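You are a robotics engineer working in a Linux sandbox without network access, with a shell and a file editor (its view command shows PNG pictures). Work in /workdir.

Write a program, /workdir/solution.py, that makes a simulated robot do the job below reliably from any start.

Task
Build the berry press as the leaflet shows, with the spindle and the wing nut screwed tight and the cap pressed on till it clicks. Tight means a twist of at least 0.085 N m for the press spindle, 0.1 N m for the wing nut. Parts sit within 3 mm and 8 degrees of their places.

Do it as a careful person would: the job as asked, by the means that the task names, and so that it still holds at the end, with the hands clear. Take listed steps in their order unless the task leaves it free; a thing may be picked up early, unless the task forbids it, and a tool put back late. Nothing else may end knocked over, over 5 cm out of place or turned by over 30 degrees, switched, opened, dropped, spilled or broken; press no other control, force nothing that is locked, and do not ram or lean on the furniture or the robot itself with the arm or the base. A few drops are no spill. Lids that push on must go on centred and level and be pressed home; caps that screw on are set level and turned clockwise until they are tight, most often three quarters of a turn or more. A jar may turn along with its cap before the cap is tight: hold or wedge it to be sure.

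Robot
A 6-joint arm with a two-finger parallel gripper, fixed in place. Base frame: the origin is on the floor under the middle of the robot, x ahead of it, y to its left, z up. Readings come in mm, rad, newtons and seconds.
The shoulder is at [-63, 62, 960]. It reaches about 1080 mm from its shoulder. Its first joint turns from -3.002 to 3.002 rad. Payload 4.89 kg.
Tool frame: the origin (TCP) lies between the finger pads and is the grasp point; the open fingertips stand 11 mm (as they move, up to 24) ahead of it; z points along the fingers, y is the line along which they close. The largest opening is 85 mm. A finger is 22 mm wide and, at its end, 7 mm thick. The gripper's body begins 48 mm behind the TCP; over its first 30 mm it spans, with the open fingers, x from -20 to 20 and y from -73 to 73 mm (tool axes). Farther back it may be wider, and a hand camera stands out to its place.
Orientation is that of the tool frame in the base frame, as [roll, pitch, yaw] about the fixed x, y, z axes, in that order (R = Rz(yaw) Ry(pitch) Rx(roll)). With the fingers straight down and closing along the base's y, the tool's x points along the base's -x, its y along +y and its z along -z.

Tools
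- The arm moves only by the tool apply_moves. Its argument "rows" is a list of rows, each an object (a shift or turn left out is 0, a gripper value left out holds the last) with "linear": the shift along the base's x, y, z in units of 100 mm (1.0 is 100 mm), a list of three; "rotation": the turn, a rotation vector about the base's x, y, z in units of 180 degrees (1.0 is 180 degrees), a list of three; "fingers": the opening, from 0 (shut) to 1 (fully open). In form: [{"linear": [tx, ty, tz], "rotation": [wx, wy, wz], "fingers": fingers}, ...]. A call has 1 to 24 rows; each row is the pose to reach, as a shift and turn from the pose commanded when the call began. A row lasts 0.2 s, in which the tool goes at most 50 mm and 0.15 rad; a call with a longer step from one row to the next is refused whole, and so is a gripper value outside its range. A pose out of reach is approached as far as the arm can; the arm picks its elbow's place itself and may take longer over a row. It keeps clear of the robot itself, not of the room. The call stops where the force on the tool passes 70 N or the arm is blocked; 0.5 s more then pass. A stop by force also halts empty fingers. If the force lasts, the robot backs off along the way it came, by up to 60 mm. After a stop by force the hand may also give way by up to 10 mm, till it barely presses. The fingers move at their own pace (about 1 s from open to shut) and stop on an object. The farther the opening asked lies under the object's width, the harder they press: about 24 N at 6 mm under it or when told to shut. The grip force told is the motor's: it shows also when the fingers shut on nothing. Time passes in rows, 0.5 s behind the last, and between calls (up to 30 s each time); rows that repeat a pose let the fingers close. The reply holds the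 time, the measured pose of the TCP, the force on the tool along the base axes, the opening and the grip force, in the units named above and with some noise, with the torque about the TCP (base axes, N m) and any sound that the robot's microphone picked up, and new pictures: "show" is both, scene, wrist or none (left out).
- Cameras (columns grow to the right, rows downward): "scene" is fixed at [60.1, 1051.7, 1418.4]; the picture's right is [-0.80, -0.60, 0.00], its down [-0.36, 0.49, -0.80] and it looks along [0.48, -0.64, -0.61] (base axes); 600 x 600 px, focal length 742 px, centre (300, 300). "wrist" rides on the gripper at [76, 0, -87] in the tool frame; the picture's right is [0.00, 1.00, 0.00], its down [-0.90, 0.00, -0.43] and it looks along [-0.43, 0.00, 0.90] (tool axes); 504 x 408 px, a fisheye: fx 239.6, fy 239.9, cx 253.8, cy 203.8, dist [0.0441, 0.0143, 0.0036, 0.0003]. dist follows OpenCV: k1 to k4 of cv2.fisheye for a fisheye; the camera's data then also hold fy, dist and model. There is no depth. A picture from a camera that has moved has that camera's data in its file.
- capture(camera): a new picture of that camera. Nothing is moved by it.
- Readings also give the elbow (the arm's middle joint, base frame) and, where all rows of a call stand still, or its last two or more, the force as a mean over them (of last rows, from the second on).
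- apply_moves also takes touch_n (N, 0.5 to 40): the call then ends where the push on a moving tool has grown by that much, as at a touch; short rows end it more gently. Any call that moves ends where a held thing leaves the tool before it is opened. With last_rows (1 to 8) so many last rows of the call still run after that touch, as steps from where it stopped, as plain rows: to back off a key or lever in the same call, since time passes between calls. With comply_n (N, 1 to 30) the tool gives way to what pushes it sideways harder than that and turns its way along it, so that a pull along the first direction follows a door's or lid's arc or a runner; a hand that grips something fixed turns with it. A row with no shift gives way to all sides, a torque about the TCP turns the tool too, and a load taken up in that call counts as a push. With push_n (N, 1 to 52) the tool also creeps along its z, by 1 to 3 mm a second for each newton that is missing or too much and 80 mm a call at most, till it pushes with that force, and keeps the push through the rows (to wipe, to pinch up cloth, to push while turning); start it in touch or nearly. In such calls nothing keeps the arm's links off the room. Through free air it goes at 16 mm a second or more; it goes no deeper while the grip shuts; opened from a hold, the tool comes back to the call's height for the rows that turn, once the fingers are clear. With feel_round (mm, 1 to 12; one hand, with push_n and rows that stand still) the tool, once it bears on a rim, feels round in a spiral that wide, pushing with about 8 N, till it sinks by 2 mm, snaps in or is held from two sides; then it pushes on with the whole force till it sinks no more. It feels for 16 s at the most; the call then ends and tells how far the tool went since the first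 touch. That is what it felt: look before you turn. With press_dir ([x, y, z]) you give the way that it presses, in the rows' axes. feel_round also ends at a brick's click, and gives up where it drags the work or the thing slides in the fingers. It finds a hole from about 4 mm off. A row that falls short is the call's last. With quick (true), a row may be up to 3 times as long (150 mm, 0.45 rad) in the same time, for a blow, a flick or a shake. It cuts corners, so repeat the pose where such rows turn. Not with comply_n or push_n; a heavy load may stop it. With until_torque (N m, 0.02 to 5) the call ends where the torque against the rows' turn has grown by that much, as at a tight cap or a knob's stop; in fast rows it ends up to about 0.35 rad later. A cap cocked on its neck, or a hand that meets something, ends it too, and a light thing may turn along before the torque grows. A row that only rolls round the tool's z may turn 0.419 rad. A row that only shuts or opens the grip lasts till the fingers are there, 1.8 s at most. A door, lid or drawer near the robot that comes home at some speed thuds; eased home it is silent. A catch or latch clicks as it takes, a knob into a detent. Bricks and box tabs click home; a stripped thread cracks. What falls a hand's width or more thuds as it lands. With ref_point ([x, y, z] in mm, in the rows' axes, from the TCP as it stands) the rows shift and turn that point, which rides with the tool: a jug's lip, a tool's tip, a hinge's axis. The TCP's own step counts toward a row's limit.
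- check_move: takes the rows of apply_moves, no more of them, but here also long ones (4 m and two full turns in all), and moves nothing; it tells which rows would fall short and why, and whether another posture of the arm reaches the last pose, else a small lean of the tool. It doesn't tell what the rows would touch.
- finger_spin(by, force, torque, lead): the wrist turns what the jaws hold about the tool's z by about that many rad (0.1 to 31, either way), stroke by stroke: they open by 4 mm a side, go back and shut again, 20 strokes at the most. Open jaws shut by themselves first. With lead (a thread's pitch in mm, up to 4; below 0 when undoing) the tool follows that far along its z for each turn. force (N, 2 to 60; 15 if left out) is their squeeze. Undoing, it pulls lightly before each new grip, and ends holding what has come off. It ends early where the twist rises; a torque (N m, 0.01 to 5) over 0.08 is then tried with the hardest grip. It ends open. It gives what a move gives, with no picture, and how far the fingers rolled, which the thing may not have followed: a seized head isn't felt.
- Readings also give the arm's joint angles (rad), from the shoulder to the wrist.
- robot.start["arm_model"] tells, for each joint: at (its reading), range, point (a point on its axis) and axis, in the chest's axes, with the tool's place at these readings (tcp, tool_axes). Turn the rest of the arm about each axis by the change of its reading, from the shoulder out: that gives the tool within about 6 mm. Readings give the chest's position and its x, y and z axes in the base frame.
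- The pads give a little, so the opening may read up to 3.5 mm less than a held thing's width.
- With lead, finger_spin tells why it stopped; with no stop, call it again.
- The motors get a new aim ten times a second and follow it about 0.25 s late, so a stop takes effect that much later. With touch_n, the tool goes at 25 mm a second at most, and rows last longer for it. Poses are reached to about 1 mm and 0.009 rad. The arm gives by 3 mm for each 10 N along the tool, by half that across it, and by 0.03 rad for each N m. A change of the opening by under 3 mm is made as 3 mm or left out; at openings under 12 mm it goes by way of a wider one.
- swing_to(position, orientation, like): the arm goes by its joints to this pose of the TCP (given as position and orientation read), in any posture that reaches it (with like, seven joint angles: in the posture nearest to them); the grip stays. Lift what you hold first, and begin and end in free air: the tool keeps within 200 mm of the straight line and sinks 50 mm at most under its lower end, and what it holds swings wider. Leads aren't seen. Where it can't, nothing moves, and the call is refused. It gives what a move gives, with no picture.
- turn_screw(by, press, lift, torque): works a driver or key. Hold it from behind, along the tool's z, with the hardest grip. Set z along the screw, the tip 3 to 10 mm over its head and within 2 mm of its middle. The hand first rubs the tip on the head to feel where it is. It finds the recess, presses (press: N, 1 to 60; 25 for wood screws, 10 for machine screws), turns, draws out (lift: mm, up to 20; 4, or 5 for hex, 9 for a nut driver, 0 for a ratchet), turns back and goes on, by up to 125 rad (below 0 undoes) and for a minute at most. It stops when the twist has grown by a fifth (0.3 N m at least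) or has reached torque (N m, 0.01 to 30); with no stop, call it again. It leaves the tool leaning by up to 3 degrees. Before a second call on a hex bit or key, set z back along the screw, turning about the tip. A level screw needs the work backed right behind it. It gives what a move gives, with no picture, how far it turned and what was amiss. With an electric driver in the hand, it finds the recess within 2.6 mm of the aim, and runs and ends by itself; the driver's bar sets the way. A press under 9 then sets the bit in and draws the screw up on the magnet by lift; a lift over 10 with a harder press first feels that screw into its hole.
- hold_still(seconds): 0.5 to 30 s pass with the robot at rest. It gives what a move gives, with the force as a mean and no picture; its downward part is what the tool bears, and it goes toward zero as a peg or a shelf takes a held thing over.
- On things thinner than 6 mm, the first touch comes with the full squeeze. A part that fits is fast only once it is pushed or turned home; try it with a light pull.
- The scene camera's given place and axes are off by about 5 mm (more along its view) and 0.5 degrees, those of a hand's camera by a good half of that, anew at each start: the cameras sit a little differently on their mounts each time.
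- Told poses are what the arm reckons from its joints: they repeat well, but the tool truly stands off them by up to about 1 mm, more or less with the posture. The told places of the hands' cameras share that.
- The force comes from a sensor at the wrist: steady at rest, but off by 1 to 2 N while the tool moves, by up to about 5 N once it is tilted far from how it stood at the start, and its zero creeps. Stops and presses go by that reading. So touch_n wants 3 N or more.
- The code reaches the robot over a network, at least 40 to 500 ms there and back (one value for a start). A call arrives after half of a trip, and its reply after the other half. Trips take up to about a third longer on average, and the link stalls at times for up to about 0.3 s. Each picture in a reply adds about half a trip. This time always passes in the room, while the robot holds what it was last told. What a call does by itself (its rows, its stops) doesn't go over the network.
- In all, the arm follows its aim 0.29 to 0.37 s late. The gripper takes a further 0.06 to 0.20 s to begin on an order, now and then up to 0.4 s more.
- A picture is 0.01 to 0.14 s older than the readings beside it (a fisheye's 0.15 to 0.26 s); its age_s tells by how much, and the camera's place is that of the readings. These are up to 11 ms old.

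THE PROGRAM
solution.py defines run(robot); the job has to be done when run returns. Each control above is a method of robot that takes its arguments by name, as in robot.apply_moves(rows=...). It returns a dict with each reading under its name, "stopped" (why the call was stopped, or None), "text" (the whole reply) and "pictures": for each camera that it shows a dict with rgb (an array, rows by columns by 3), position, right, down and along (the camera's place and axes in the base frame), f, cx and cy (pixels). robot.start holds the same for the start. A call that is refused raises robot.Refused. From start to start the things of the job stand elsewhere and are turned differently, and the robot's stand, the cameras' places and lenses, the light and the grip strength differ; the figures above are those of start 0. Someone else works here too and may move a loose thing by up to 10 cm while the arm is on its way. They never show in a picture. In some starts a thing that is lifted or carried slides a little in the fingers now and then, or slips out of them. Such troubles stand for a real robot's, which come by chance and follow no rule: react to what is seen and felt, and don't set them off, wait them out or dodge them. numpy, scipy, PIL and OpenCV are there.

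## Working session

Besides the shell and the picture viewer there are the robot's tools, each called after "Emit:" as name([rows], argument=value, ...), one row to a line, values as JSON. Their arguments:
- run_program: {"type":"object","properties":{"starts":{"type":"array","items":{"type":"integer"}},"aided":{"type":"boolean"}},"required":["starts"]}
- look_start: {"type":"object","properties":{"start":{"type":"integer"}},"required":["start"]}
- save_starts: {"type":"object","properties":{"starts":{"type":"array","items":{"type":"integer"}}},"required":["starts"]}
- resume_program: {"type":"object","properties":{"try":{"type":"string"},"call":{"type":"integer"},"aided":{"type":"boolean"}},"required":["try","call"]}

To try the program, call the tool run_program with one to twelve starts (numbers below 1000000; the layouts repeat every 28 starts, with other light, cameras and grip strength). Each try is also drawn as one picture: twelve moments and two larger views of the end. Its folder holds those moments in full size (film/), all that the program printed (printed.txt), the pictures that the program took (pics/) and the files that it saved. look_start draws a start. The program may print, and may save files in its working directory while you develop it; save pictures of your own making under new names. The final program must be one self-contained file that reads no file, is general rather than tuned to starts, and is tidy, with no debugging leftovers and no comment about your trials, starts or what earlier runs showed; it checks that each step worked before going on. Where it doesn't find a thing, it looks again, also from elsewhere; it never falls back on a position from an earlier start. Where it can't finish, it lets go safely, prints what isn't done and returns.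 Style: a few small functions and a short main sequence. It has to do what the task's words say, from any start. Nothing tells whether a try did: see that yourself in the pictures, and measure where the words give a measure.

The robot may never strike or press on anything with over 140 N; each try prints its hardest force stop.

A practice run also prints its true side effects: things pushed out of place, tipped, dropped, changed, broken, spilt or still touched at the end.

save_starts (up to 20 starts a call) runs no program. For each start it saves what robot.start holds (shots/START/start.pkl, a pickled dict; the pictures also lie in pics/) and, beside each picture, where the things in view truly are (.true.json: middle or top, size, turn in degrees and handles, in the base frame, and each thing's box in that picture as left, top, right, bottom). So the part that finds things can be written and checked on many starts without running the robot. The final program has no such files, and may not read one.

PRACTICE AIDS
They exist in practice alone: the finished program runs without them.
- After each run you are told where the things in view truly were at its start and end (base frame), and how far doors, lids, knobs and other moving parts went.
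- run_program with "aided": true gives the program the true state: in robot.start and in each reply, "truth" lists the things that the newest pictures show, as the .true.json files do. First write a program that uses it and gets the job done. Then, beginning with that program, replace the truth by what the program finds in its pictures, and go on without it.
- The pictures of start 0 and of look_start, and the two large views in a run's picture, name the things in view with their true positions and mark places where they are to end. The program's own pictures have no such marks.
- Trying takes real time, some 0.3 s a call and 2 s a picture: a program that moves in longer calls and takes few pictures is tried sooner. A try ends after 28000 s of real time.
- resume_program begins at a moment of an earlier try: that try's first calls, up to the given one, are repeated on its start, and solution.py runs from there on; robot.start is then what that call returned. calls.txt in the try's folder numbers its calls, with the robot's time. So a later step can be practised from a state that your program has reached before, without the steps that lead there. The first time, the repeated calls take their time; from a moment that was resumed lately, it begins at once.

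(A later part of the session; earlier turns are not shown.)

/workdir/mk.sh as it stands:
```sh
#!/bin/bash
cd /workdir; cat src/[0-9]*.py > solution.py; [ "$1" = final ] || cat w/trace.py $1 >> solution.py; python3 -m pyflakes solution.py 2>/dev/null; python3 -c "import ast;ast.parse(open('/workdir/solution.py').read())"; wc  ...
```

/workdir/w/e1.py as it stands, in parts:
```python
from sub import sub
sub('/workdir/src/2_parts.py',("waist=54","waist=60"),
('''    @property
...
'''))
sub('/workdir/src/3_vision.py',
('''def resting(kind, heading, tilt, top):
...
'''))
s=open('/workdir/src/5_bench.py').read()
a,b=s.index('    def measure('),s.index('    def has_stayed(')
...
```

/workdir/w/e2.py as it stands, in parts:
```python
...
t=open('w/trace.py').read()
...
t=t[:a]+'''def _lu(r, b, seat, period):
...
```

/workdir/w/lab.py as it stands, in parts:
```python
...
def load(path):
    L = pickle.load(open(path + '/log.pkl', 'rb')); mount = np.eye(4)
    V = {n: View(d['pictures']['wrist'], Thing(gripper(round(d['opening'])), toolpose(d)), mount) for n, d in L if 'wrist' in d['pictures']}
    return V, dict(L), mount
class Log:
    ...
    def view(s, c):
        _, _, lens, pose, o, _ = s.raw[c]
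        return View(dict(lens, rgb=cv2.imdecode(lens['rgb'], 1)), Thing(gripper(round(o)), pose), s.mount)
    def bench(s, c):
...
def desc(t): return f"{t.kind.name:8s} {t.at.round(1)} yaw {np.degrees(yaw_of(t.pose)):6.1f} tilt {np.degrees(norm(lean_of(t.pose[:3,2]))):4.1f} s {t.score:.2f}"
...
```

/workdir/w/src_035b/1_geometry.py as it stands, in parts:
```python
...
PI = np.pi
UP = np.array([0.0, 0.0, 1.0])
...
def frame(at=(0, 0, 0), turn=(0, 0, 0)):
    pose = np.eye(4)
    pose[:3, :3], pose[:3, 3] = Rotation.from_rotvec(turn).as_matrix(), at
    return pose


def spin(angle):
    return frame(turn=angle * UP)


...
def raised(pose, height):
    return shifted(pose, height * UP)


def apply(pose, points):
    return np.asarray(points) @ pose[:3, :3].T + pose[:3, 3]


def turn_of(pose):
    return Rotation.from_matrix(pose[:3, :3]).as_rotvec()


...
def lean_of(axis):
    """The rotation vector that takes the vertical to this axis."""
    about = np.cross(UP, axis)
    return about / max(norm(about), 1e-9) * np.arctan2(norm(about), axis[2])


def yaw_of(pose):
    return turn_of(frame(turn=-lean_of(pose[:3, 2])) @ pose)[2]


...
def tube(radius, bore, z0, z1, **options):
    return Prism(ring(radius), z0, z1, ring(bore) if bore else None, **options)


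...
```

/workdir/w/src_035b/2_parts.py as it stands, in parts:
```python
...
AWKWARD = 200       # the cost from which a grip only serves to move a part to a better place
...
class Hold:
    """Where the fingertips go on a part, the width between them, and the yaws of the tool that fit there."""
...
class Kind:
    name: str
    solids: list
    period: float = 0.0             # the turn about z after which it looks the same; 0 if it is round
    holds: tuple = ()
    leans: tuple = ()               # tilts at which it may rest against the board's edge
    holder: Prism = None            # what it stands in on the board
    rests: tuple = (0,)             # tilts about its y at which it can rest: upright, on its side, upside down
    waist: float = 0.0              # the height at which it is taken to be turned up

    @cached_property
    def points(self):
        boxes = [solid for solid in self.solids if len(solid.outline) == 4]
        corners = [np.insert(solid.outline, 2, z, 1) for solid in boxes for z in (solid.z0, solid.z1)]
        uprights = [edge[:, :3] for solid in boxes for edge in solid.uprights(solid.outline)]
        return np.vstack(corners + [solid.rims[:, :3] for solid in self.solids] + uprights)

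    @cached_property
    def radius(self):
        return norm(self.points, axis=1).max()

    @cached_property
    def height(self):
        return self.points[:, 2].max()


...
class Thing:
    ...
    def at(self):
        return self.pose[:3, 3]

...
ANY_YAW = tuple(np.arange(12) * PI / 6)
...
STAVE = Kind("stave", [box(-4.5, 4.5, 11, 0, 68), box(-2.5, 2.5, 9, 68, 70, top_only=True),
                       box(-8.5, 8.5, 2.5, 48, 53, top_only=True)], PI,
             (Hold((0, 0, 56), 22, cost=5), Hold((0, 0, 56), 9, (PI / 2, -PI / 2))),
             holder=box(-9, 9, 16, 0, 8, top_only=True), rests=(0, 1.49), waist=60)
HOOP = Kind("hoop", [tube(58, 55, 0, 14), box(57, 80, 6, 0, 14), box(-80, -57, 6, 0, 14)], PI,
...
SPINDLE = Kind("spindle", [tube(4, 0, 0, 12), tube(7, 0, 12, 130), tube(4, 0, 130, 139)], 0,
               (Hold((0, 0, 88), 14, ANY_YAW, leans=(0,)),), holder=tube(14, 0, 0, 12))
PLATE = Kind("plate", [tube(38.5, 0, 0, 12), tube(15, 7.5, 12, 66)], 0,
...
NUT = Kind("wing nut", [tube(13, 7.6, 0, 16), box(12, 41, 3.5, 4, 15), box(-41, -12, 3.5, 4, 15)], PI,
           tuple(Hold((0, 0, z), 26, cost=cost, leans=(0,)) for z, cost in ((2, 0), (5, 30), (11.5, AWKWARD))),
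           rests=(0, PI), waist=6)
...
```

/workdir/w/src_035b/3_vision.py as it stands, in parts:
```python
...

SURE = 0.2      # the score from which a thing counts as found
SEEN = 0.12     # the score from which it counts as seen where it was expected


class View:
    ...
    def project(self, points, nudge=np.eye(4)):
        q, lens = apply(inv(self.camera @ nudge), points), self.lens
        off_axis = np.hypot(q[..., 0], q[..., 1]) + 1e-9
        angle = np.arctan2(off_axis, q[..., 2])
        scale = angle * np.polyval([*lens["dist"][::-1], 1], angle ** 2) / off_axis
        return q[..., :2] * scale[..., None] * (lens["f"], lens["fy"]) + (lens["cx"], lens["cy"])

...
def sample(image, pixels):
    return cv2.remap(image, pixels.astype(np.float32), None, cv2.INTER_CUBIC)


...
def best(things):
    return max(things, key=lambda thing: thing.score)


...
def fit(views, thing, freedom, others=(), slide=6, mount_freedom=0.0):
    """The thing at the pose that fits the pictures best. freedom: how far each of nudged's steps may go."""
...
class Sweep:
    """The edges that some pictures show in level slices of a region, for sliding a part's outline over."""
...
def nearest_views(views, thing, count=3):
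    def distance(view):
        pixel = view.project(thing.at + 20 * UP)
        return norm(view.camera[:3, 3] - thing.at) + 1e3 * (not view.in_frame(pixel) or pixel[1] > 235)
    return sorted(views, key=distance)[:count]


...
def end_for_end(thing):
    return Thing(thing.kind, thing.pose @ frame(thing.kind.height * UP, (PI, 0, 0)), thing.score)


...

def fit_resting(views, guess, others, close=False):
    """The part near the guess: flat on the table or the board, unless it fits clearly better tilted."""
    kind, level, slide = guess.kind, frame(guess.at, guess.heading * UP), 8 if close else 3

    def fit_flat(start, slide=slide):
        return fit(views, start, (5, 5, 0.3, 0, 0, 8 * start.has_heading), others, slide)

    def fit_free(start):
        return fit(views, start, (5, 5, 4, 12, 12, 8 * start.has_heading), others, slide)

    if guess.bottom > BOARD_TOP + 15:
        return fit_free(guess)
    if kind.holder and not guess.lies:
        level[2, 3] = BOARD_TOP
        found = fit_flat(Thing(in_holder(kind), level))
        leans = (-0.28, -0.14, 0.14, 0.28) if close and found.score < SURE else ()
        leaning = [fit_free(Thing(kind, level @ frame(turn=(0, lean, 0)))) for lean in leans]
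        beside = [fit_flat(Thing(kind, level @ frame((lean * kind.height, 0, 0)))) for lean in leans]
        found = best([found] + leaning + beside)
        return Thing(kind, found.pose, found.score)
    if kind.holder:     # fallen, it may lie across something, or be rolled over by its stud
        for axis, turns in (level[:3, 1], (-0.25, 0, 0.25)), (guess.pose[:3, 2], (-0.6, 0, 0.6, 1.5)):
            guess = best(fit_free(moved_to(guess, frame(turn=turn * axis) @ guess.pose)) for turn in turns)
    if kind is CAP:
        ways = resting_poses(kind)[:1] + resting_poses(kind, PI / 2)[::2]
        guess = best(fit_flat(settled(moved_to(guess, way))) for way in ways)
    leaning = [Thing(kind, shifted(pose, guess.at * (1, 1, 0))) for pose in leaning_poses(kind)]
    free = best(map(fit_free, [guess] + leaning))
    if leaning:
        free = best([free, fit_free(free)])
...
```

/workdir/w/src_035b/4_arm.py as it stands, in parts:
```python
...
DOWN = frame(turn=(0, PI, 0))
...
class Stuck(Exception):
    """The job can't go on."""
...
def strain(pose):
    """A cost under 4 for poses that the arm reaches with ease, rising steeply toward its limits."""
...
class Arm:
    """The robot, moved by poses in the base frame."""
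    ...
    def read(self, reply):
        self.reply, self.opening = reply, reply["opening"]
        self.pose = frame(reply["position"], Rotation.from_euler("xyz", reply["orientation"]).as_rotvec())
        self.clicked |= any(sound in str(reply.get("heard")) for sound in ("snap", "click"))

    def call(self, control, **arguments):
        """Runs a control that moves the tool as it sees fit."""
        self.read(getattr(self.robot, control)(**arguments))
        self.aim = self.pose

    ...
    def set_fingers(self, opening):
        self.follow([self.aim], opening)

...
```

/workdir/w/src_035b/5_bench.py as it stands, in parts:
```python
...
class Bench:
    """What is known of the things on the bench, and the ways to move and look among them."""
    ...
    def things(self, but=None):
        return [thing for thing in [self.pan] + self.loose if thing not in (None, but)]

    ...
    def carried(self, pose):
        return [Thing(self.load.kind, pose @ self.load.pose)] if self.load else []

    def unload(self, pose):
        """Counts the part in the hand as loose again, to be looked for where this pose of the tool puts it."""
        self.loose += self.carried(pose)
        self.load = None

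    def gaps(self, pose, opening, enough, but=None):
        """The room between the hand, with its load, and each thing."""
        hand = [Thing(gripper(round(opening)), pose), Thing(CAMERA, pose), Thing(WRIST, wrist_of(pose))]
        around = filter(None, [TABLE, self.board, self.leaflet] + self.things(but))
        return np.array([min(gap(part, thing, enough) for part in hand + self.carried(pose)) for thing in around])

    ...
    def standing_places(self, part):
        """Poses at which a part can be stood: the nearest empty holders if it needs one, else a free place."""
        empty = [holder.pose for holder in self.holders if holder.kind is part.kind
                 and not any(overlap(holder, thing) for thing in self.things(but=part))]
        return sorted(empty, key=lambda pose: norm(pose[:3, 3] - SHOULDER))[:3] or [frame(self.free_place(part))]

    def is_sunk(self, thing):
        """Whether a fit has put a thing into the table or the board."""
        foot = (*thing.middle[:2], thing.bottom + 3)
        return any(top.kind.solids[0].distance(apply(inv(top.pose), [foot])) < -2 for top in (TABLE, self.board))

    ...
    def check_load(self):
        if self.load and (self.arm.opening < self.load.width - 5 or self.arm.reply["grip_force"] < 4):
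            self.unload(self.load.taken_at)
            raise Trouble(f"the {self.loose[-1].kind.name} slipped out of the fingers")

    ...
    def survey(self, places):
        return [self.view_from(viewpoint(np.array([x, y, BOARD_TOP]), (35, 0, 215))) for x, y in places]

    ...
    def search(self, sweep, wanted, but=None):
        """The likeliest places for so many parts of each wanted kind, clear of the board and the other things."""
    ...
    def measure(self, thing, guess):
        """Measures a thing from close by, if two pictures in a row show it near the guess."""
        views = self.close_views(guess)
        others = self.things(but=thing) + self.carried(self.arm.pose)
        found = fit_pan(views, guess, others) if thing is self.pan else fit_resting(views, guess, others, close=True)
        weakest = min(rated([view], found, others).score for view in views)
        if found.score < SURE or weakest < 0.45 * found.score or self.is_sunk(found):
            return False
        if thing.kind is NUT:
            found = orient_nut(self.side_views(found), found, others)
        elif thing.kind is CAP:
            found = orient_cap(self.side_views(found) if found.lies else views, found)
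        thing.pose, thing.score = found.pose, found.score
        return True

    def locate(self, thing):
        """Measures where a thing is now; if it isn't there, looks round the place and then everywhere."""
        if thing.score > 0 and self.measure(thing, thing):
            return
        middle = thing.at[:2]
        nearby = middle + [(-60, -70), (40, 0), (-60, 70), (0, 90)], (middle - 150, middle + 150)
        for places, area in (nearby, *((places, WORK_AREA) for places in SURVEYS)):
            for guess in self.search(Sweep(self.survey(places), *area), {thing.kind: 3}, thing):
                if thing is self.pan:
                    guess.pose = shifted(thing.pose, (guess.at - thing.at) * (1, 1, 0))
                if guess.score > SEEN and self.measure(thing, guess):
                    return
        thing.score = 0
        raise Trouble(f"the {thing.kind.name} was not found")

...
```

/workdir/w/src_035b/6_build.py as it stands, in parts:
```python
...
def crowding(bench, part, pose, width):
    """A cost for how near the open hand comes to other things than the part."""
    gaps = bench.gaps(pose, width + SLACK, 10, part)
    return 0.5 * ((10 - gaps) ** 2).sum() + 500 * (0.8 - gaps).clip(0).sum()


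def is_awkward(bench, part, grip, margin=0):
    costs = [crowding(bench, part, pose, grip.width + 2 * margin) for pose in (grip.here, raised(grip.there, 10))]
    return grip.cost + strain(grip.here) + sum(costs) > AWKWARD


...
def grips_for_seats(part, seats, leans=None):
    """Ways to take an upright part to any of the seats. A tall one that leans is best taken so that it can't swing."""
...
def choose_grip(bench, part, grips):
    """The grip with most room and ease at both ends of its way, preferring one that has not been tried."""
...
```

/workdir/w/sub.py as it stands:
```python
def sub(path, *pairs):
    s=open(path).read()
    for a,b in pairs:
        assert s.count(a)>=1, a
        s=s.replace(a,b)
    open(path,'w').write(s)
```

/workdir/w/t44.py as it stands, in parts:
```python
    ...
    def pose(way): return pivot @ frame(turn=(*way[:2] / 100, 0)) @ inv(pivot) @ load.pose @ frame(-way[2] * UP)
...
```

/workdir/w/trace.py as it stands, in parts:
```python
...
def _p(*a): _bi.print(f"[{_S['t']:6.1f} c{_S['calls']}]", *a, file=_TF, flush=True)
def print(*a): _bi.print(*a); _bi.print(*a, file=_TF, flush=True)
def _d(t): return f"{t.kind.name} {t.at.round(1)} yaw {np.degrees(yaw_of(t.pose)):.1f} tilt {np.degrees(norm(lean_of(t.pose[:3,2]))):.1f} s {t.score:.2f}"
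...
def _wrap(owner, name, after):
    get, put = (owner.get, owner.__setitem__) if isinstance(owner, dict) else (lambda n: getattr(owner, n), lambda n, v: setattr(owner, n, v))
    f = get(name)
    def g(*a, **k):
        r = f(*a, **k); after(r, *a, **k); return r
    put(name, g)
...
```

```bash
cd /workdir/w && python3 - <<'E'
from sub import sub
sub('/workdir/src/2_parts.py',
('''    waist: float = 0.0              # the height at which it is taken to be turned up
''','''    waist: float = 0.0              # the height at which it is taken to be turned up
    mark: tuple = ()                # x and the range of z at which a stud or a thread tells its ends apart
'''),
('''rests=(0, 1.49), waist=60)''','''rests=(0, 1.49, PI), waist=60, mark=(7, 44, 57))'''),
('''               (Hold((0, 0, 88), 14, ANY_YAW, leans=(0,)),), holder=tube(14, 0, 0, 12))''',
'''               tuple(Hold((0, 0, z), 14, ANY_YAW, cost, (0,)) for z, cost in ((88, 0), (116, AWKWARD))),
               holder=tube(14, 0, 0, 12), rests=(0, PI / 2, PI), waist=80, mark=(0, 82, 128))'''))
sub('/workdir/src/3_vision.py',
('''SURE = 0.2      # the score from which a thing counts as found
SEEN = 0.12     # the score from which it counts as seen where it was expected
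''','''SURE = 0.2      # the score from which a thing counts as found
SEEN = 0.12     # the score from which it counts as seen where it was expected
CERTAIN = 0.33  # the same as SURE for a lying stave, which any long edge resembles
'''),
('''def fit_resting(views, guess, others, close=False):''',
'''def orient_by_mark(views, part):
    """A stave or the spindle with its ends the right way round: the colour changes along the stud or the thread."""
    def contrast(way):
        pixels = [view.project(apply(way.pose, lines)) for view in views]
        changes = sum((np.diff(sample(view.image, along), axis=0) ** 2).sum() for view, along in zip(views, pixels))
        return changes * (3 + way.pose[2, 2])   # in doubt, it is upright

    x, low, high = part.kind.mark
    lines = np.linspace([(-x, 0, low), (x, 0, low)], [(-x, 0, high), (x, 0, high)], 40)
    return max(part, end_for_end(part), key=contrast)


def propped_spindle(views, pan):
    """The likeliest way in which the spindle leans on the basket's top, from outside or from within."""
    ways = [(65, 92, -lean) for lean in (0.3, 0.45, 0.6, 0.75)] + [(37, 70, lean) for lean in (0.2, 0.35, 0.5, 0.65)]
    poses = [pan.pose @ spin(turn) @ frame((radius, 0, 92), skew * UP) @ frame(turn=(0, lean, 0))
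             @ frame(-rise / np.cos(lean) * UP) for radius, rise, lean in ways
             for turn in np.arange(0, 2 * PI, 10 / radius) for skew in (-0.5, -0.25, 0, 0.25, 0.5)]
    views = nearest_views(views, pan)
    return best(fit(views, Thing(SPINDLE, pose), (5, 5, 4, 12, 12, 0)) for pose in poses)


def fit_resting(views, guess, others, close=False):'''),
('''        found = best([found] + leaning + beside)
''','''        found = best([found] + leaning + beside + ([fit_free(guess)] if 0.2 < guess.slant < 1 else []))
'''),
('''    if kind.holder:     # fallen, it may lie across something, or be rolled over by its stud
''','''    if kind.holder:     # fallen, it may reach further either way, lie across something or be rolled over by its stud
        guess = best(fit_free(Thing(kind, guess.pose @ frame(along * UP))) for along in (-16, -8, 0, 8, 16))
'''))
sub('/workdir/src/5_bench.py',
('''        if found.score < SURE or weakest < 0.45 * found.score or self.is_sunk(found):
            return False
        if thing.kind is NUT:
''','''        needed = CERTAIN if thing.kind is STAVE and found.lies else SURE
        if found.score < needed or weakest < 0.45 * found.score or self.is_sunk(found):
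            return False
        if thing.kind.mark:
            found = orient_by_mark(views, found)
        elif thing.kind is NUT:
'''),
('''            for guess in self.search(Sweep(self.survey(places), *area), {thing.kind: 3}, thing):
''','''            views = self.survey(places)
            guesses = self.search(Sweep(views, *area), {thing.kind: 3}, thing)
            if thing.kind is SPINDLE:
                guesses.append(propped_spindle(views, self.pan))
            for guess in sorted(guesses, key=lambda guess: -guess.score):
'''),
('''            self.unload(self.load.taken_at)
''','''            self.unload(raised(self.arm.pose, self.load.taken_at[2, 3] - self.arm.pose[2, 3]))
'''))
E
cat > t83.py <<'E'
exec(open('/workdir/w/lab.py').read())
L=Log('034_start178'); b=L.bench(269); V=[L.view(i) for i in (269,271,273,275)]
t0=time.process_time(); f=propped_spindle(V,b.pan); print(desc(f),time.process_time()-t0)
sp=[t for t in b.loose if t.kind is SPINDLE][0]; b.holders=[Thing(SPINDLE,sp.pose.copy())]
for g in b.search(Sweep(V,np.array([590,343])-150,np.array([590,343])+150),{SPINDLE:3},sp): print(desc(g))
f=fit_resting([L.view(325),L.view(327)],f,b.things(but=sp),close=True); print(desc(f), desc(orient_by_mark([L.view(325),L.view(327)],f)))
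sp.pose=f.pose
seat=frame(24*UP)
g=choose_grip(b,sp,grips_for_seats(sp,[b.pan.pose@seat])); print(g.cost,is_awkward(b,sp,g),crowding(b,sp,g.here,g.width))
g=choose_grip(b,sp,grips_for_seats(sp,b.standing_places(sp),np.arange(-0.6,0.7,0.15)))
print(g.cost,[ (np.degrees(lean_of(-p[:3,2])).round(),np.degrees(yaw_of(p@DOWN)).round(),b.gaps(p,28,10,sp).min().round(1),strain(p)) for p in (g.here,g.there)])
E
timeout 550 python3 t83.py; cd ..; awk 'length>120' src/*.py
```

```text
spindle  [596.3 325.  747.8] yaw  -52.7 tilt 23.5 s 0.30 55.867032896
spindle  [490.1 396.7 756.9] yaw  -32.9 tilt 90.0 s 0.11
spindle  [644.5 451.2 757. ] yaw -111.7 tilt 90.0 s 0.11
spindle  [610.2 277.4 750. ] yaw    0.0 tilt  0.0 s 0.04
spindle  [595.4 324.6 749.1] yaw  -52.6 tilt 23.1 s 0.21 spindle  [595.4 324.6 749.1] yaw  -52.6 tilt 23.1 s 0.21
205.63182027391846 True 19.111686824446824
205.63182027391846 [(array([-19., -13.,   0.]), np.float64(37.0), np.float64(3.8), np.float64(0.08459677163968027)), (array([ 0., -0.,  0.]), np.float64(0.0), np.int64(10), np.float64(0.2501220336026838))]
```

```bash
cd /workdir && cat > w/drops3.py <<'E'
_lu0, _seen, _drop = line_up, [], []
def line_up(bench, seat, period):
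    name = bench.load.kind.name; _seen.append(name); n = _seen.count(name)
    if (name, n) in _DROPS: _drop.append(bench)
    try: return _lu0(bench, seat, period)
    finally: _drop.clear()
_fo0 = Arm.follow
def _follow(arm, path, opening=None, **k):
    if not _drop: return _fo0(arm, path, opening, **k)
    b = _drop.pop(); rng = np.random.default_rng(int(abs(arm.pose[:3, 3]).sum() * 10) + len(_seen))
    ok = [i for i, p in enumerate(path) if norm(b.carried(p)[0].at[:2] - b.pan.at[:2]) > _CLEAR and i > 2]
    i = int(rng.choice(ok)) if ok else 0; i = max(i - 2, 0)
    if i > 15: _fo0(arm, path[:i - 6]); path, i = path[i - 6:], 6
    rows = [dict(linear=list((p[:3, 3] - arm.aim[:3, 3]) / 100), rotation=list(turn_of(p @ inv(arm.aim)) / PI), **({'fingers': (b.load.width + 25) / 85} if j >= i else {})) for j, p in enumerate(path[:i + 4])]
    _p('FAULT drop False', b.load.kind.name, 'at', b.carried(path[min(i + 2, len(path) - 1)])[0].at.round(), 'pan', b.pan.at.round())
    arm.call('apply_moves', rows=rows); arm.set_fingers(0)
    return False
Arm.follow = _follow
_install0 = install
def install(bench, kind, seat, action):
    if kind is _END: raise Stuck('end of test')
    return _install0(bench, kind, seat, action)
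_locate0, _lost = Bench.locate, []
def _locate(b, thing):
    try: _locate0(b, thing)
    except Trouble:
        _lost.append(1)
        if len(_lost) > 1: raise Stuck('test: lost twice')
        raise
Bench.locate = _locate
def _obm(r, views, part):
    if part.slant > 0.1 or r is not part: _p('  mark False', _d(r), 'changed' * (r is not part))
_wrap(_G, 'orient_by_mark', _obm)
E
echo "_DROPS, _CLEAR, _END = [('spindle', n) for n in (1, 2, 3, 4)], 30, PLATE" > w/d_spindle.py
echo "_DROPS, _CLEAR, _END = [('stave', n) for n in (1, 4, 7, 10, 13)], 100, HOOP" > w/d_stave.py
./mk.sh "w/d_spindle.py w/drops3.py"
```

```text
1459 solution.py
```

Emit:
run_program(starts=[178,170,182,185,188,191,173,186], aided=true)

```text
start 178: the program ran to its end; ended at 1248 s after 514 calls; force stops 0; side effects: none; picture: runs/036_start178/film.png
truly, at the start (base frame, mm): iron press pan middle [555.0, 420.0, 769.0], turned -90.0 degrees; oak stave middle [425.0, 750.0, 785.0], turned 0.0 degrees; oak stave middle [425.0, 705.0, 785.0], turned 0.0 degrees; oak stave middle [425.0, 660.0, 785.0], turned 0.0 degrees; oak stave middle [425.0, 615.0, 785.0], turned 0.0 degrees; oak stave middle [425.0, 570.0, 785.0], turned 0.0 degrees; oak stave middle [485.0, 750.0, 785.0], turned 0.0 degrees; oak stave middle [485.0, 705.0, 785.0], turned 0.0 degrees; oak stave middle [485.0, 660.0, 785.0], turned 0.0 degrees; oak stave middle [485.0, 615.0, 785.0], turned 0.0 degrees; oak stave middle [485.0, 570.0, 785.0], turned 0.0 degrees; steel hoop middle [595.0, 660.0, 757.0], turned -90.0 degrees; pressing plate middle [605.0, 160.0, 783.0], turned -90.0 degrees; pressing block middle [390.0, 331.0, 757.0], turned -117.0 degrees; pressing block middle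 [430.0, 255.0, 757.0], turned -90.0 degrees; thrust washer middle [624.0, 58.0, 754.0], turned 83.0 degrees
truly, at the end (base frame, mm): iron press pan middle [555.0, 420.0, 769.0], turned -90.0 degrees; oak stave middle [611.0, 405.0, 809.0], turned 72.0 degrees; oak stave middle [536.0, 459.0, 809.0], turned 36.0 degrees; oak stave middle [594.0, 381.0, 809.0], turned 36.0 degrees; oak stave middle [565.0, 468.0, 809.0], turned 0.0 degrees; oak stave middle [536.0, 381.0, 809.0], turned -36.0 degrees; oak stave middle [565.0, 372.0, 809.0], turned 0.0 degrees; oak stave middle [594.0, 459.0, 809.0], turned -36.0 degrees; oak stave middle [519.0, 405.0, 809.0], turned 108.0 degrees; oak stave middle [611.0, 436.0, 809.0], turned 108.0 degrees; oak stave middle [519.0, 435.0, 809.0], turned 72.0 degrees; steel hoop middle [565.0, 420.0, 835.0], turned 90.0 degrees; pressing plate middle [605.0, 160.0, 783.0], turned -90.0 degrees; pressing block middle [398.0, 329.0, 757.0], turned -98.0 degrees; pressing block middle [423.0, 255.0, 757.0], turned -85.0 degrees; thrust washer middle [624.0, 58.0, 754.0], turned 83.0 degrees
Trying again: the spindle slipped out of the fingers.
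Trying again: the spindle was not found.
Trying again: the fingers missed the spindle.
Stopped: test: lost twice. Not done: spindle, plate, block, block, washer, wing nut, cap.

start 170: the program ran to its end; ended at 1556 s after 580 calls; force stops 0; side effects: none; picture: runs/036_start170/film.png
truly, at the start (base frame, mm): iron press pan middle [539.0, 530.0, 769.0], turned -60.0 degrees; oak stave middle [475.0, 850.0, 785.0], turned 0.0 degrees; oak stave middle [475.0, 805.0, 785.0], turned 0.0 degrees; oak stave middle [475.0, 760.0, 785.0], turned 0.0 degrees; oak stave middle [475.0, 715.0, 785.0], turned 0.0 degrees; oak stave middle [475.0, 670.0, 785.0], turned 0.0 degrees; oak stave middle [535.0, 850.0, 785.0], turned 0.0 degrees; oak stave middle [535.0, 805.0, 785.0], turned 0.0 degrees; oak stave middle [535.0, 760.0, 785.0], turned 0.0 degrees; oak stave middle [535.0, 715.0, 785.0], turned 0.0 degrees; oak stave middle [535.0, 670.0, 785.0], turned 0.0 degrees; steel hoop middle [645.0, 760.0, 757.0], turned -90.0 degrees; pressing plate middle [628.0, 125.0, 779.0], turned -80.0 degrees; pressing block middle [550.0, 355.0, 757.0], turned -90.0 degrees; pressing block middle [445.0, 359.0, 757.0], turned -133.0 degrees; thrust washer middle [436.0, 296.0, 754.0], turned 14.0 degrees
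truly, at the end (base frame, mm): iron press pan middle [539.0, 530.0, 769.0], turned -60.0 degrees; oak stave middle [596.0, 546.0, 809.0], turned -78.0 degrees; oak stave middle [503.0, 555.0, 809.0], turned -114.0 degrees; oak stave middle [592.0, 516.0, 809.0], turned 66.0 degrees; oak stave middle [544.0, 487.0, 809.0], turned -6.0 degrees; oak stave middle [572.0, 494.0, 809.0], turned -150.0 degrees; oak stave middle [553.0, 583.0, 809.0], turned -6.0 degrees; oak stave middle [516.0, 499.0, 809.0], turned -42.0 degrees; oak stave middle [580.0, 571.0, 809.0], turned -41.0 degrees; oak stave middle [501.0, 524.0, 809.0], turned 102.0 degrees; steel hoop middle [547.0, 537.0, 835.0], turned 121.0 degrees; pressing plate middle [628.0, 125.0, 779.0], turned -80.0 degrees; pressing block middle [543.0, 325.0, 757.0], turned -101.0 degrees; pressing block middle [439.0, 351.0, 757.0], turned -129.0 degrees; thrust washer middle [436.0, 296.0, 754.0], turned 14.0 degrees; press spindle middle [526.0, 366.0, 757.0], turned 79.0 degrees
Trying again: the spindle slipped out of the fingers.
Trying again: the fingers missed the spindle.
Trying again: the spindle was not found.
Stopped: test: lost twice. Not done: spindle, plate, block, block, washer, wing nut, cap.

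start 182: the program ran to its end; ended at 1144 s after 528 calls; force stops 0; side effects: none; picture: runs/036_start182/film.png
truly, at the start (base frame, mm): iron press pan middle [439.0, 578.0, 769.0], turned 43.0 degrees; oak stave middle [325.0, 900.0, 785.0], turned 0.0 degrees; oak stave middle [325.0, 855.0, 785.0], turned 0.0 degrees; oak stave middle [325.0, 810.0, 785.0], turned 0.0 degrees; oak stave middle [325.0, 765.0, 785.0], turned 0.0 degrees; oak stave middle [325.0, 720.0, 785.0], turned 0.0 degrees; oak stave middle [385.0, 900.0, 785.0], turned 0.0 degrees; oak stave middle [385.0, 855.0, 785.0], turned 0.0 degrees; oak stave middle [385.0, 810.0, 785.0], turned 0.0 degrees; oak stave middle [385.0, 765.0, 785.0], turned 0.0 degrees; oak stave middle [385.0, 720.0, 785.0], turned 0.0 degrees; steel hoop middle [495.0, 810.0, 757.0], turned -90.0 degrees; pressing plate middle [505.0, 310.0, 783.0], turned -90.0 degrees; pressing block middle [400.0, 405.0, 757.0], turned -90.0 degrees; pressing block middle [296.0, 385.0, 757.0], turned 37.0 degrees; thrust washer middle [498.0, 138.0, 744.0], turned -102.0 degrees
truly, at the end (base frame, mm): iron press pan middle [439.0, 578.0, 769.0], turned 43.0 degrees; oak stave middle [412.0, 629.0, 809.0], turned 24.0 degrees; oak stave middle [422.0, 537.0, 809.0], turned -11.0 degrees; oak stave middle [441.0, 632.0, 809.0], turned -12.0 degrees; oak stave middle [396.0, 553.0, 809.0], turned 133.0 degrees; oak stave middle [480.0, 591.0, 809.0], turned 97.0 degrees; oak stave middle [468.0, 617.0, 809.0], turned -47.0 degrees; oak stave middle [384.0, 579.0, 809.0], turned -83.0 degrees; oak stave middle [474.0, 562.0, 809.0], turned 61.0 degrees; oak stave middle [389.0, 609.0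, 809.0], turned 61.0 degrees; oak stave middle [452.0, 541.0, 809.0], turned 25.0 degrees; steel hoop middle [432.0, 585.0, 835.0], turned 43.0 degrees; pressing plate middle [505.0, 310.0, 783.0], turned -90.0 degrees; pressing block middle [400.0, 405.0, 757.0], turned -90.0 degrees; pressing block middle [296.0, 385.0, 757.0], turned 37.0 degrees; thrust washer middle [498.0, 138.0, 744.0], turned -102.0 degrees
Trying again: the spindle slipped out of the fingers.
Trying again: the spindle slipped out of the fingers.
Trying again: the spindle was not found.
Trying again: the spindle has moved.
Trying again: the spindle has moved.
Trying again: the spindle has moved.
Stopped: test: lost twice. Not done: spindle, plate, block, block, washer, wing nut, cap.

start 185: the program ran to its end; ended at 964 s after 423 calls; force stops 0; side effects: none; picture: runs/036_start185/film.png
truly, at the start (base frame, mm): iron press pan middle [639.0, 417.0, 769.0], turned -96.0 degrees; oak stave middle [475.0, 750.0, 785.0], turned 0.0 degrees; oak stave middle [475.0, 705.0, 785.0], turned 0.0 degrees; oak stave middle [475.0, 660.0, 785.0], turned 0.0 degrees; oak stave middle [475.0, 615.0, 785.0], turned 0.0 degrees; oak stave middle [475.0, 570.0, 785.0], turned 0.0 degrees; oak stave middle [535.0, 750.0, 785.0], turned 0.0 degrees; oak stave middle [535.0, 705.0, 785.0], turned 0.0 degrees; oak stave middle [535.0, 660.0, 785.0], turned 0.0 degrees; oak stave middle [535.0, 615.0, 785.0], turned 0.0 degrees; oak stave middle [535.0, 570.0, 785.0], turned 0.0 degrees; steel hoop middle [645.0, 660.0, 757.0], turned -90.0 degrees; pressing plate middle [655.0, 160.0, 783.0], turned -90.0 degrees; pressing block middle [550.0, 255.0, 757.0], turned -90.0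 degrees; pressing block middle [480.0, 255.0, 757.0], turned -90.0 degrees; thrust washer middle [464.0, 119.0, 754.0], turned -139.0 degrees
truly, at the end (base frame, mm): iron press pan middle [639.0, 417.0, 769.0], turned -96.0 degrees; oak stave middle [693.0, 397.0, 809.0], turned 66.0 degrees; oak stave middle [625.0, 458.0, 809.0], turned 30.0 degrees; oak stave middle [673.0, 375.0, 809.0], turned 30.0 degrees; oak stave middle [605.0, 436.0, 809.0], turned 66.0 degrees; oak stave middle [616.0, 380.0, 809.0], turned -42.0 degrees; oak stave middle [643.0, 368.0, 809.0], turned -7.0 degrees; oak stave middle [682.0, 452.0, 809.0], turned -42.0 degrees; oak stave middle [601.0, 407.0, 809.0], turned 102.0 degrees; oak stave middle [696.0, 426.0, 809.0], turned 102.0 degrees; oak stave middle [655.0, 464.0, 809.0], turned -6.0 degrees; steel hoop middle [649.0, 417.0, 835.0], turned 84.0 degrees; pressing plate middle [656.0, 160.0, 783.0], turned -90.0 degrees; pressing block middle [551.0, 255.0, 757.0], turned -90.0 degrees; pressing block middle [481.0, 255.0, 757.0], turned -90.0 degrees; thrust washer middle [465.0, 119.0, 754.0], turned -139.0 degrees
Trying again: the spindle slipped out of the fingers.
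Trying again: the spindle slipped out of the fingers.
Trying again: the spindle slipped out of the fingers.
Trying again: the spindle has moved.
Trying again: the spindle has moved.
Trying again: the spindle has moved.
Trying again: the spindle has moved.
Trying again: the fingers missed the spindle.
Stopped: the spindle could not be fitted. Not done: spindle, plate, block, block, washer, wing nut, cap.

start 188: the program ran to its end; ended at 1109 s after 460 calls; force stops 0; side effects: none; picture: runs/036_start188/film.png
truly, at the start (base frame, mm): iron press pan middle [324.0, 529.0, 769.0], turned 53.0 degrees; oak stave middle [325.0, 850.0, 785.0], turned 0.0 degrees; oak stave middle [325.0, 805.0, 785.0], turned 0.0 degrees; oak stave middle [325.0, 760.0, 785.0], turned 0.0 degrees; oak stave middle [325.0, 715.0, 785.0], turned 0.0 degrees; oak stave middle [325.0, 670.0, 785.0], turned 0.0 degrees; oak stave middle [385.0, 850.0, 785.0], turned 0.0 degrees; oak stave middle [385.0, 805.0, 785.0], turned 0.0 degrees; oak stave middle [385.0, 760.0, 785.0], turned 0.0 degrees; oak stave middle [385.0, 715.0, 785.0], turned 0.0 degrees; oak stave middle [385.0, 670.0, 785.0], turned 0.0 degrees; steel hoop middle [495.0, 760.0, 757.0], turned -90.0 degrees; pressing plate middle [505.0, 260.0, 783.0], turned -90.0 degrees; pressing block middle [400.0, 355.0, 757.0], turned -90.0 degrees; pressing block middle [330.0, 355.0, 757.0], turned -90.0 degrees; thrust washer middle [400.0, 265.0, 754.0], turned -90.0 degrees
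truly, at the end (base frame, mm): iron press pan middle [324.0, 529.0, 769.0], turned 53.0 degrees; oak stave middle [288.0, 575.0, 809.0], turned 35.0 degrees; oak stave middle [315.0, 486.0, 809.0], turned -2.0 degrees; oak stave middle [317.0, 584.0, 809.0], turned -1.0 degrees; oak stave middle [287.0, 497.0, 809.0], turned -37.0 degrees; oak stave middle [363.0, 549.0, 809.0], turned 107.0 degrees; oak stave middle [345.0, 574.0, 809.0], turned -37.0 degrees; oak stave middle [270.0, 521.0, 809.0], turned 107.0 degrees; oak stave middle [361.0, 519.0, 809.0], turned 71.0 degrees; oak stave middle [270.0, 551.0, 809.0], turned 71.0 degrees; oak stave middle [343.0, 495.0, 809.0], turned 35.0 degrees; steel hoop middle [316.0, 535.0, 835.0], turned 53.0 degrees; pressing plate middle [505.0, 260.0, 783.0], turned -90.0 degrees; pressing block middle [400.0, 355.0, 757.0], turned -90.0 degrees; pressing block middle [330.0, 355.0, 757.0], turned -90.0 degrees; thrust washer middle [400.0, 265.0, 754.0], turned -90.0 degrees
Trying again: the spindle slipped out of the fingers.
Trying again: the spindle was not found.
Stopped: test: lost twice. Not done: spindle, plate, block, block, washer, wing nut, cap.

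start 191: the program ran to its end; ended at 1095 s after 494 calls; force stops 0; side effects: none; picture: runs/036_start191/film.png
truly, at the start (base frame, mm): iron press pan middle [381.0, 435.0, 769.0], turned -141.0 degrees; oak stave middle [375.0, 750.0, 785.0], turned 0.0 degrees; oak stave middle [375.0, 705.0, 785.0], turned 0.0 degrees; oak stave middle [375.0, 660.0, 785.0], turned 0.0 degrees; oak stave middle [375.0, 615.0, 785.0], turned 0.0 degrees; oak stave middle [375.0, 570.0, 785.0], turned 0.0 degrees; oak stave middle [435.0, 750.0, 785.0], turned 0.0 degrees; oak stave middle [435.0, 705.0, 785.0], turned 0.0 degrees; oak stave middle [435.0, 660.0, 785.0], turned 0.0 degrees; oak stave middle [435.0, 615.0, 785.0], turned 0.0 degrees; oak stave middle [435.0, 570.0, 785.0], turned 0.0 degrees; steel hoop middle [545.0, 660.0, 757.0], turned -90.0 degrees; pressing plate middle [509.0, 10.0, 778.0], turned 60.0 degrees; pressing block middle [450.0, 255.0, 757.0], turned -90.0 degrees; pressing block middle [380.0, 255.0, 757.0], turned -90.0 degrees; thrust washer middle [422.0, -19.0, 744.0], turned 177.0 degrees
truly, at the end (base frame, mm): iron press pan middle [381.0, 435.0, 769.0], turned -142.0 degrees; oak stave middle [404.0, 382.0, 809.0], turned 21.0 degrees; oak stave middle [400.0, 474.0, 809.0], turned -16.0 degrees; oak stave middle [374.0, 380.0, 809.0], turned -16.0 degrees; oak stave middle [425.0, 457.0, 809.0], turned -52.0 degrees; oak stave middle [338.0, 425.0, 809.0], turned 92.0 degrees; oak stave middle [349.0, 397.0, 809.0], turned -52.0 degrees; oak stave middle [435.0, 429.0, 809.0], turned 93.0 degrees; oak stave middle [347.0, 453.0, 809.0], turned 56.0 degrees; oak stave middle [427.0, 400.0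, 809.0], turned 57.0 degrees; oak stave middle [370.0, 473.0, 809.0], turned 20.0 degrees; steel hoop middle [388.0, 428.0, 835.0], turned -142.0 degrees; pressing plate middle [509.0, 9.0, 778.0], turned 59.0 degrees; pressing block middle [450.0, 255.0, 757.0], turned -90.0 degrees; pressing block middle [380.0, 255.0, 757.0], turned -90.0 degrees; thrust washer middle [422.0, -19.0, 744.0], turned 177.0 degrees
Trying again: the spindle slipped out of the fingers.
Trying again: the spindle was not found.
Trying again: the spindle has moved.
Stopped: test: lost twice. Not done: spindle, plate, block, block, washer, wing nut, cap.

start 173: the program ran to its end; ended at 1502 s after 620 calls; force stops 0; side effects: none; picture: runs/036_start173/film.png
truly, at the start (base frame, mm): iron press pan middle [516.0, 410.0, 769.0], turned -13.0 degrees; oak stave middle [425.0, 750.0, 785.0], turned 0.0 degrees; oak stave middle [425.0, 705.0, 785.0], turned 0.0 degrees; oak stave middle [425.0, 660.0, 785.0], turned 0.0 degrees; oak stave middle [425.0, 615.0, 785.0], turned 0.0 degrees; oak stave middle [425.0, 570.0, 785.0], turned 0.0 degrees; oak stave middle [485.0, 750.0, 785.0], turned 0.0 degrees; oak stave middle [485.0, 705.0, 785.0], turned 0.0 degrees; oak stave middle [485.0, 660.0, 785.0], turned 0.0 degrees; oak stave middle [485.0, 615.0, 785.0], turned 0.0 degrees; oak stave middle [485.0, 570.0, 785.0], turned 0.0 degrees; steel hoop middle [595.0, 660.0, 757.0], turned -90.0 degrees; pressing plate middle [605.0, 160.0, 783.0], turned -90.0 degrees; pressing block middle [500.0, 255.0, 757.0], turned -90.0 degrees; pressing block middle [395.0, 259.0, 757.0], turned 75.0 degrees; thrust washer middle [500.0, 165.0, 754.0], turned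 -90.0 degrees
truly, at the end (base frame, mm): iron press pan middle [516.0, 410.0, 769.0], turned -13.0 degrees; oak stave middle [544.0, 463.0, 809.0], turned -31.0 degrees; oak stave middle [474.0, 401.0, 809.0], turned 113.0 degrees; oak stave middle [563.0, 439.0, 809.0], turned 113.0 degrees; oak stave middle [472.0, 431.0, 809.0], turned 77.0 degrees; oak stave middle [549.0, 385.0, 809.0], turned 41.0 degrees; oak stave middle [564.0, 409.0, 809.0], turned 77.0 degrees; oak stave middle [486.0, 458.0, 809.0], turned 41.0 degrees; oak stave middle [522.0, 373.0, 809.0], turned 5.0 degrees; oak stave middle [514.0, 468.0, 809.0], turned 5.0 degrees; oak stave middle [493.0, 380.0, 809.0], turned -31.0 degrees; steel hoop middle [518.0, 424.0, 835.0], turned -12.0 degrees; pressing plate middle [605.0, 160.0, 783.0], turned -90.0 degrees; pressing block middle [489.0, 236.0, 757.0], turned -68.0 degrees; pressing block middle [409.0, 283.0, 757.0], turned 52.0 degrees; thrust washer middle [500.0, 165.0, 754.0], turned -90.0 degrees
Trying again: the spindle slipped out of the fingers.
Trying again: the fingers missed the spindle.
Trying again: the spindle has moved.
Trying again: the spindle was not found.
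Stopped: test: lost twice. Not done: spindle, plate, block, block, washer, wing nut, cap.

start 186: the program ran to its end; ended at 1347 s after 527 calls; force stops 0; side effects: none; picture: runs/036_start186/film.png
truly, at the start (base frame, mm): iron press pan middle [424.0, 551.0, 769.0], turned 76.0 degrees; oak stave middle [425.0, 850.0, 785.0], turned 0.0 degrees; oak stave middle [425.0, 805.0, 785.0], turned 0.0 degrees; oak stave middle [425.0, 760.0, 785.0], turned 0.0 degrees; oak stave middle [425.0, 715.0, 785.0], turned 0.0 degrees; oak stave middle [425.0, 670.0, 785.0], turned 0.0 degrees; oak stave middle [485.0, 850.0, 785.0], turned 0.0 degrees; oak stave middle [485.0, 805.0, 785.0], turned 0.0 degrees; oak stave middle [485.0, 760.0, 785.0], turned 0.0 degrees; oak stave middle [485.0, 715.0, 785.0], turned 0.0 degrees; oak stave middle [485.0, 670.0, 785.0], turned 0.0 degrees; steel hoop middle [595.0, 760.0, 757.0], turned -90.0 degrees; pressing plate middle [605.0, 260.0, 783.0], turned -90.0 degrees; pressing block middle [500.0, 355.0, 757.0], turned -90.0 degrees; pressing block middle [395.0, 367.0, 757.0], turned 152.0 degrees; thrust washer middle [500.0, 265.0, 754.0], turned -90.0 degrees
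truly, at the end (base frame, mm): iron press pan middle [424.0, 551.0, 769.0], turned 76.0 degrees; oak stave middle [373.0, 579.0, 809.0], turned -122.0 degrees; oak stave middle [431.0, 510.0, 809.0], turned 22.0 degrees; oak stave middle [396.0, 598.0, 809.0], turned 22.0 degrees; oak stave middle [403.0, 508.0, 809.0], turned -14.0 degrees; oak stave middle [451.0, 584.0, 809.0], turned 130.0 degrees; oak stave middle [426.0, 601.0, 809.0], turned -14.0 degrees; oak stave middle [377.0, 522.0, 809.0], turned -50.0 degrees; oak stave middle [461.0, 556.0, 809.0], turned 94.0 degrees; oak stave middle [364.0, 549.0, 809.0], turned 95.0 degrees; oak stave middle [454.0, 529.0, 809.0], turned 58.0 degrees; steel hoop middle [411.0, 557.0, 835.0], turned 76.0 degrees; pressing plate middle [605.0, 260.0, 783.0], turned -90.0 degrees; pressing block middle [500.0, 355.0, 757.0], turned -90.0 degrees; pressing block middle [395.0, 367.0, 757.0], turned 152.0 degrees; thrust washer middle [500.0, 265.0, 754.0], turned -90.0 degrees
Trying again: the spindle slipped out of the fingers.
Trying again: the spindle slipped out of the fingers.
Trying again: the spindle was not found.
Stopped: test: lost twice. Not done: spindle, plate, block, block, washer, wing nut, cap.
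```

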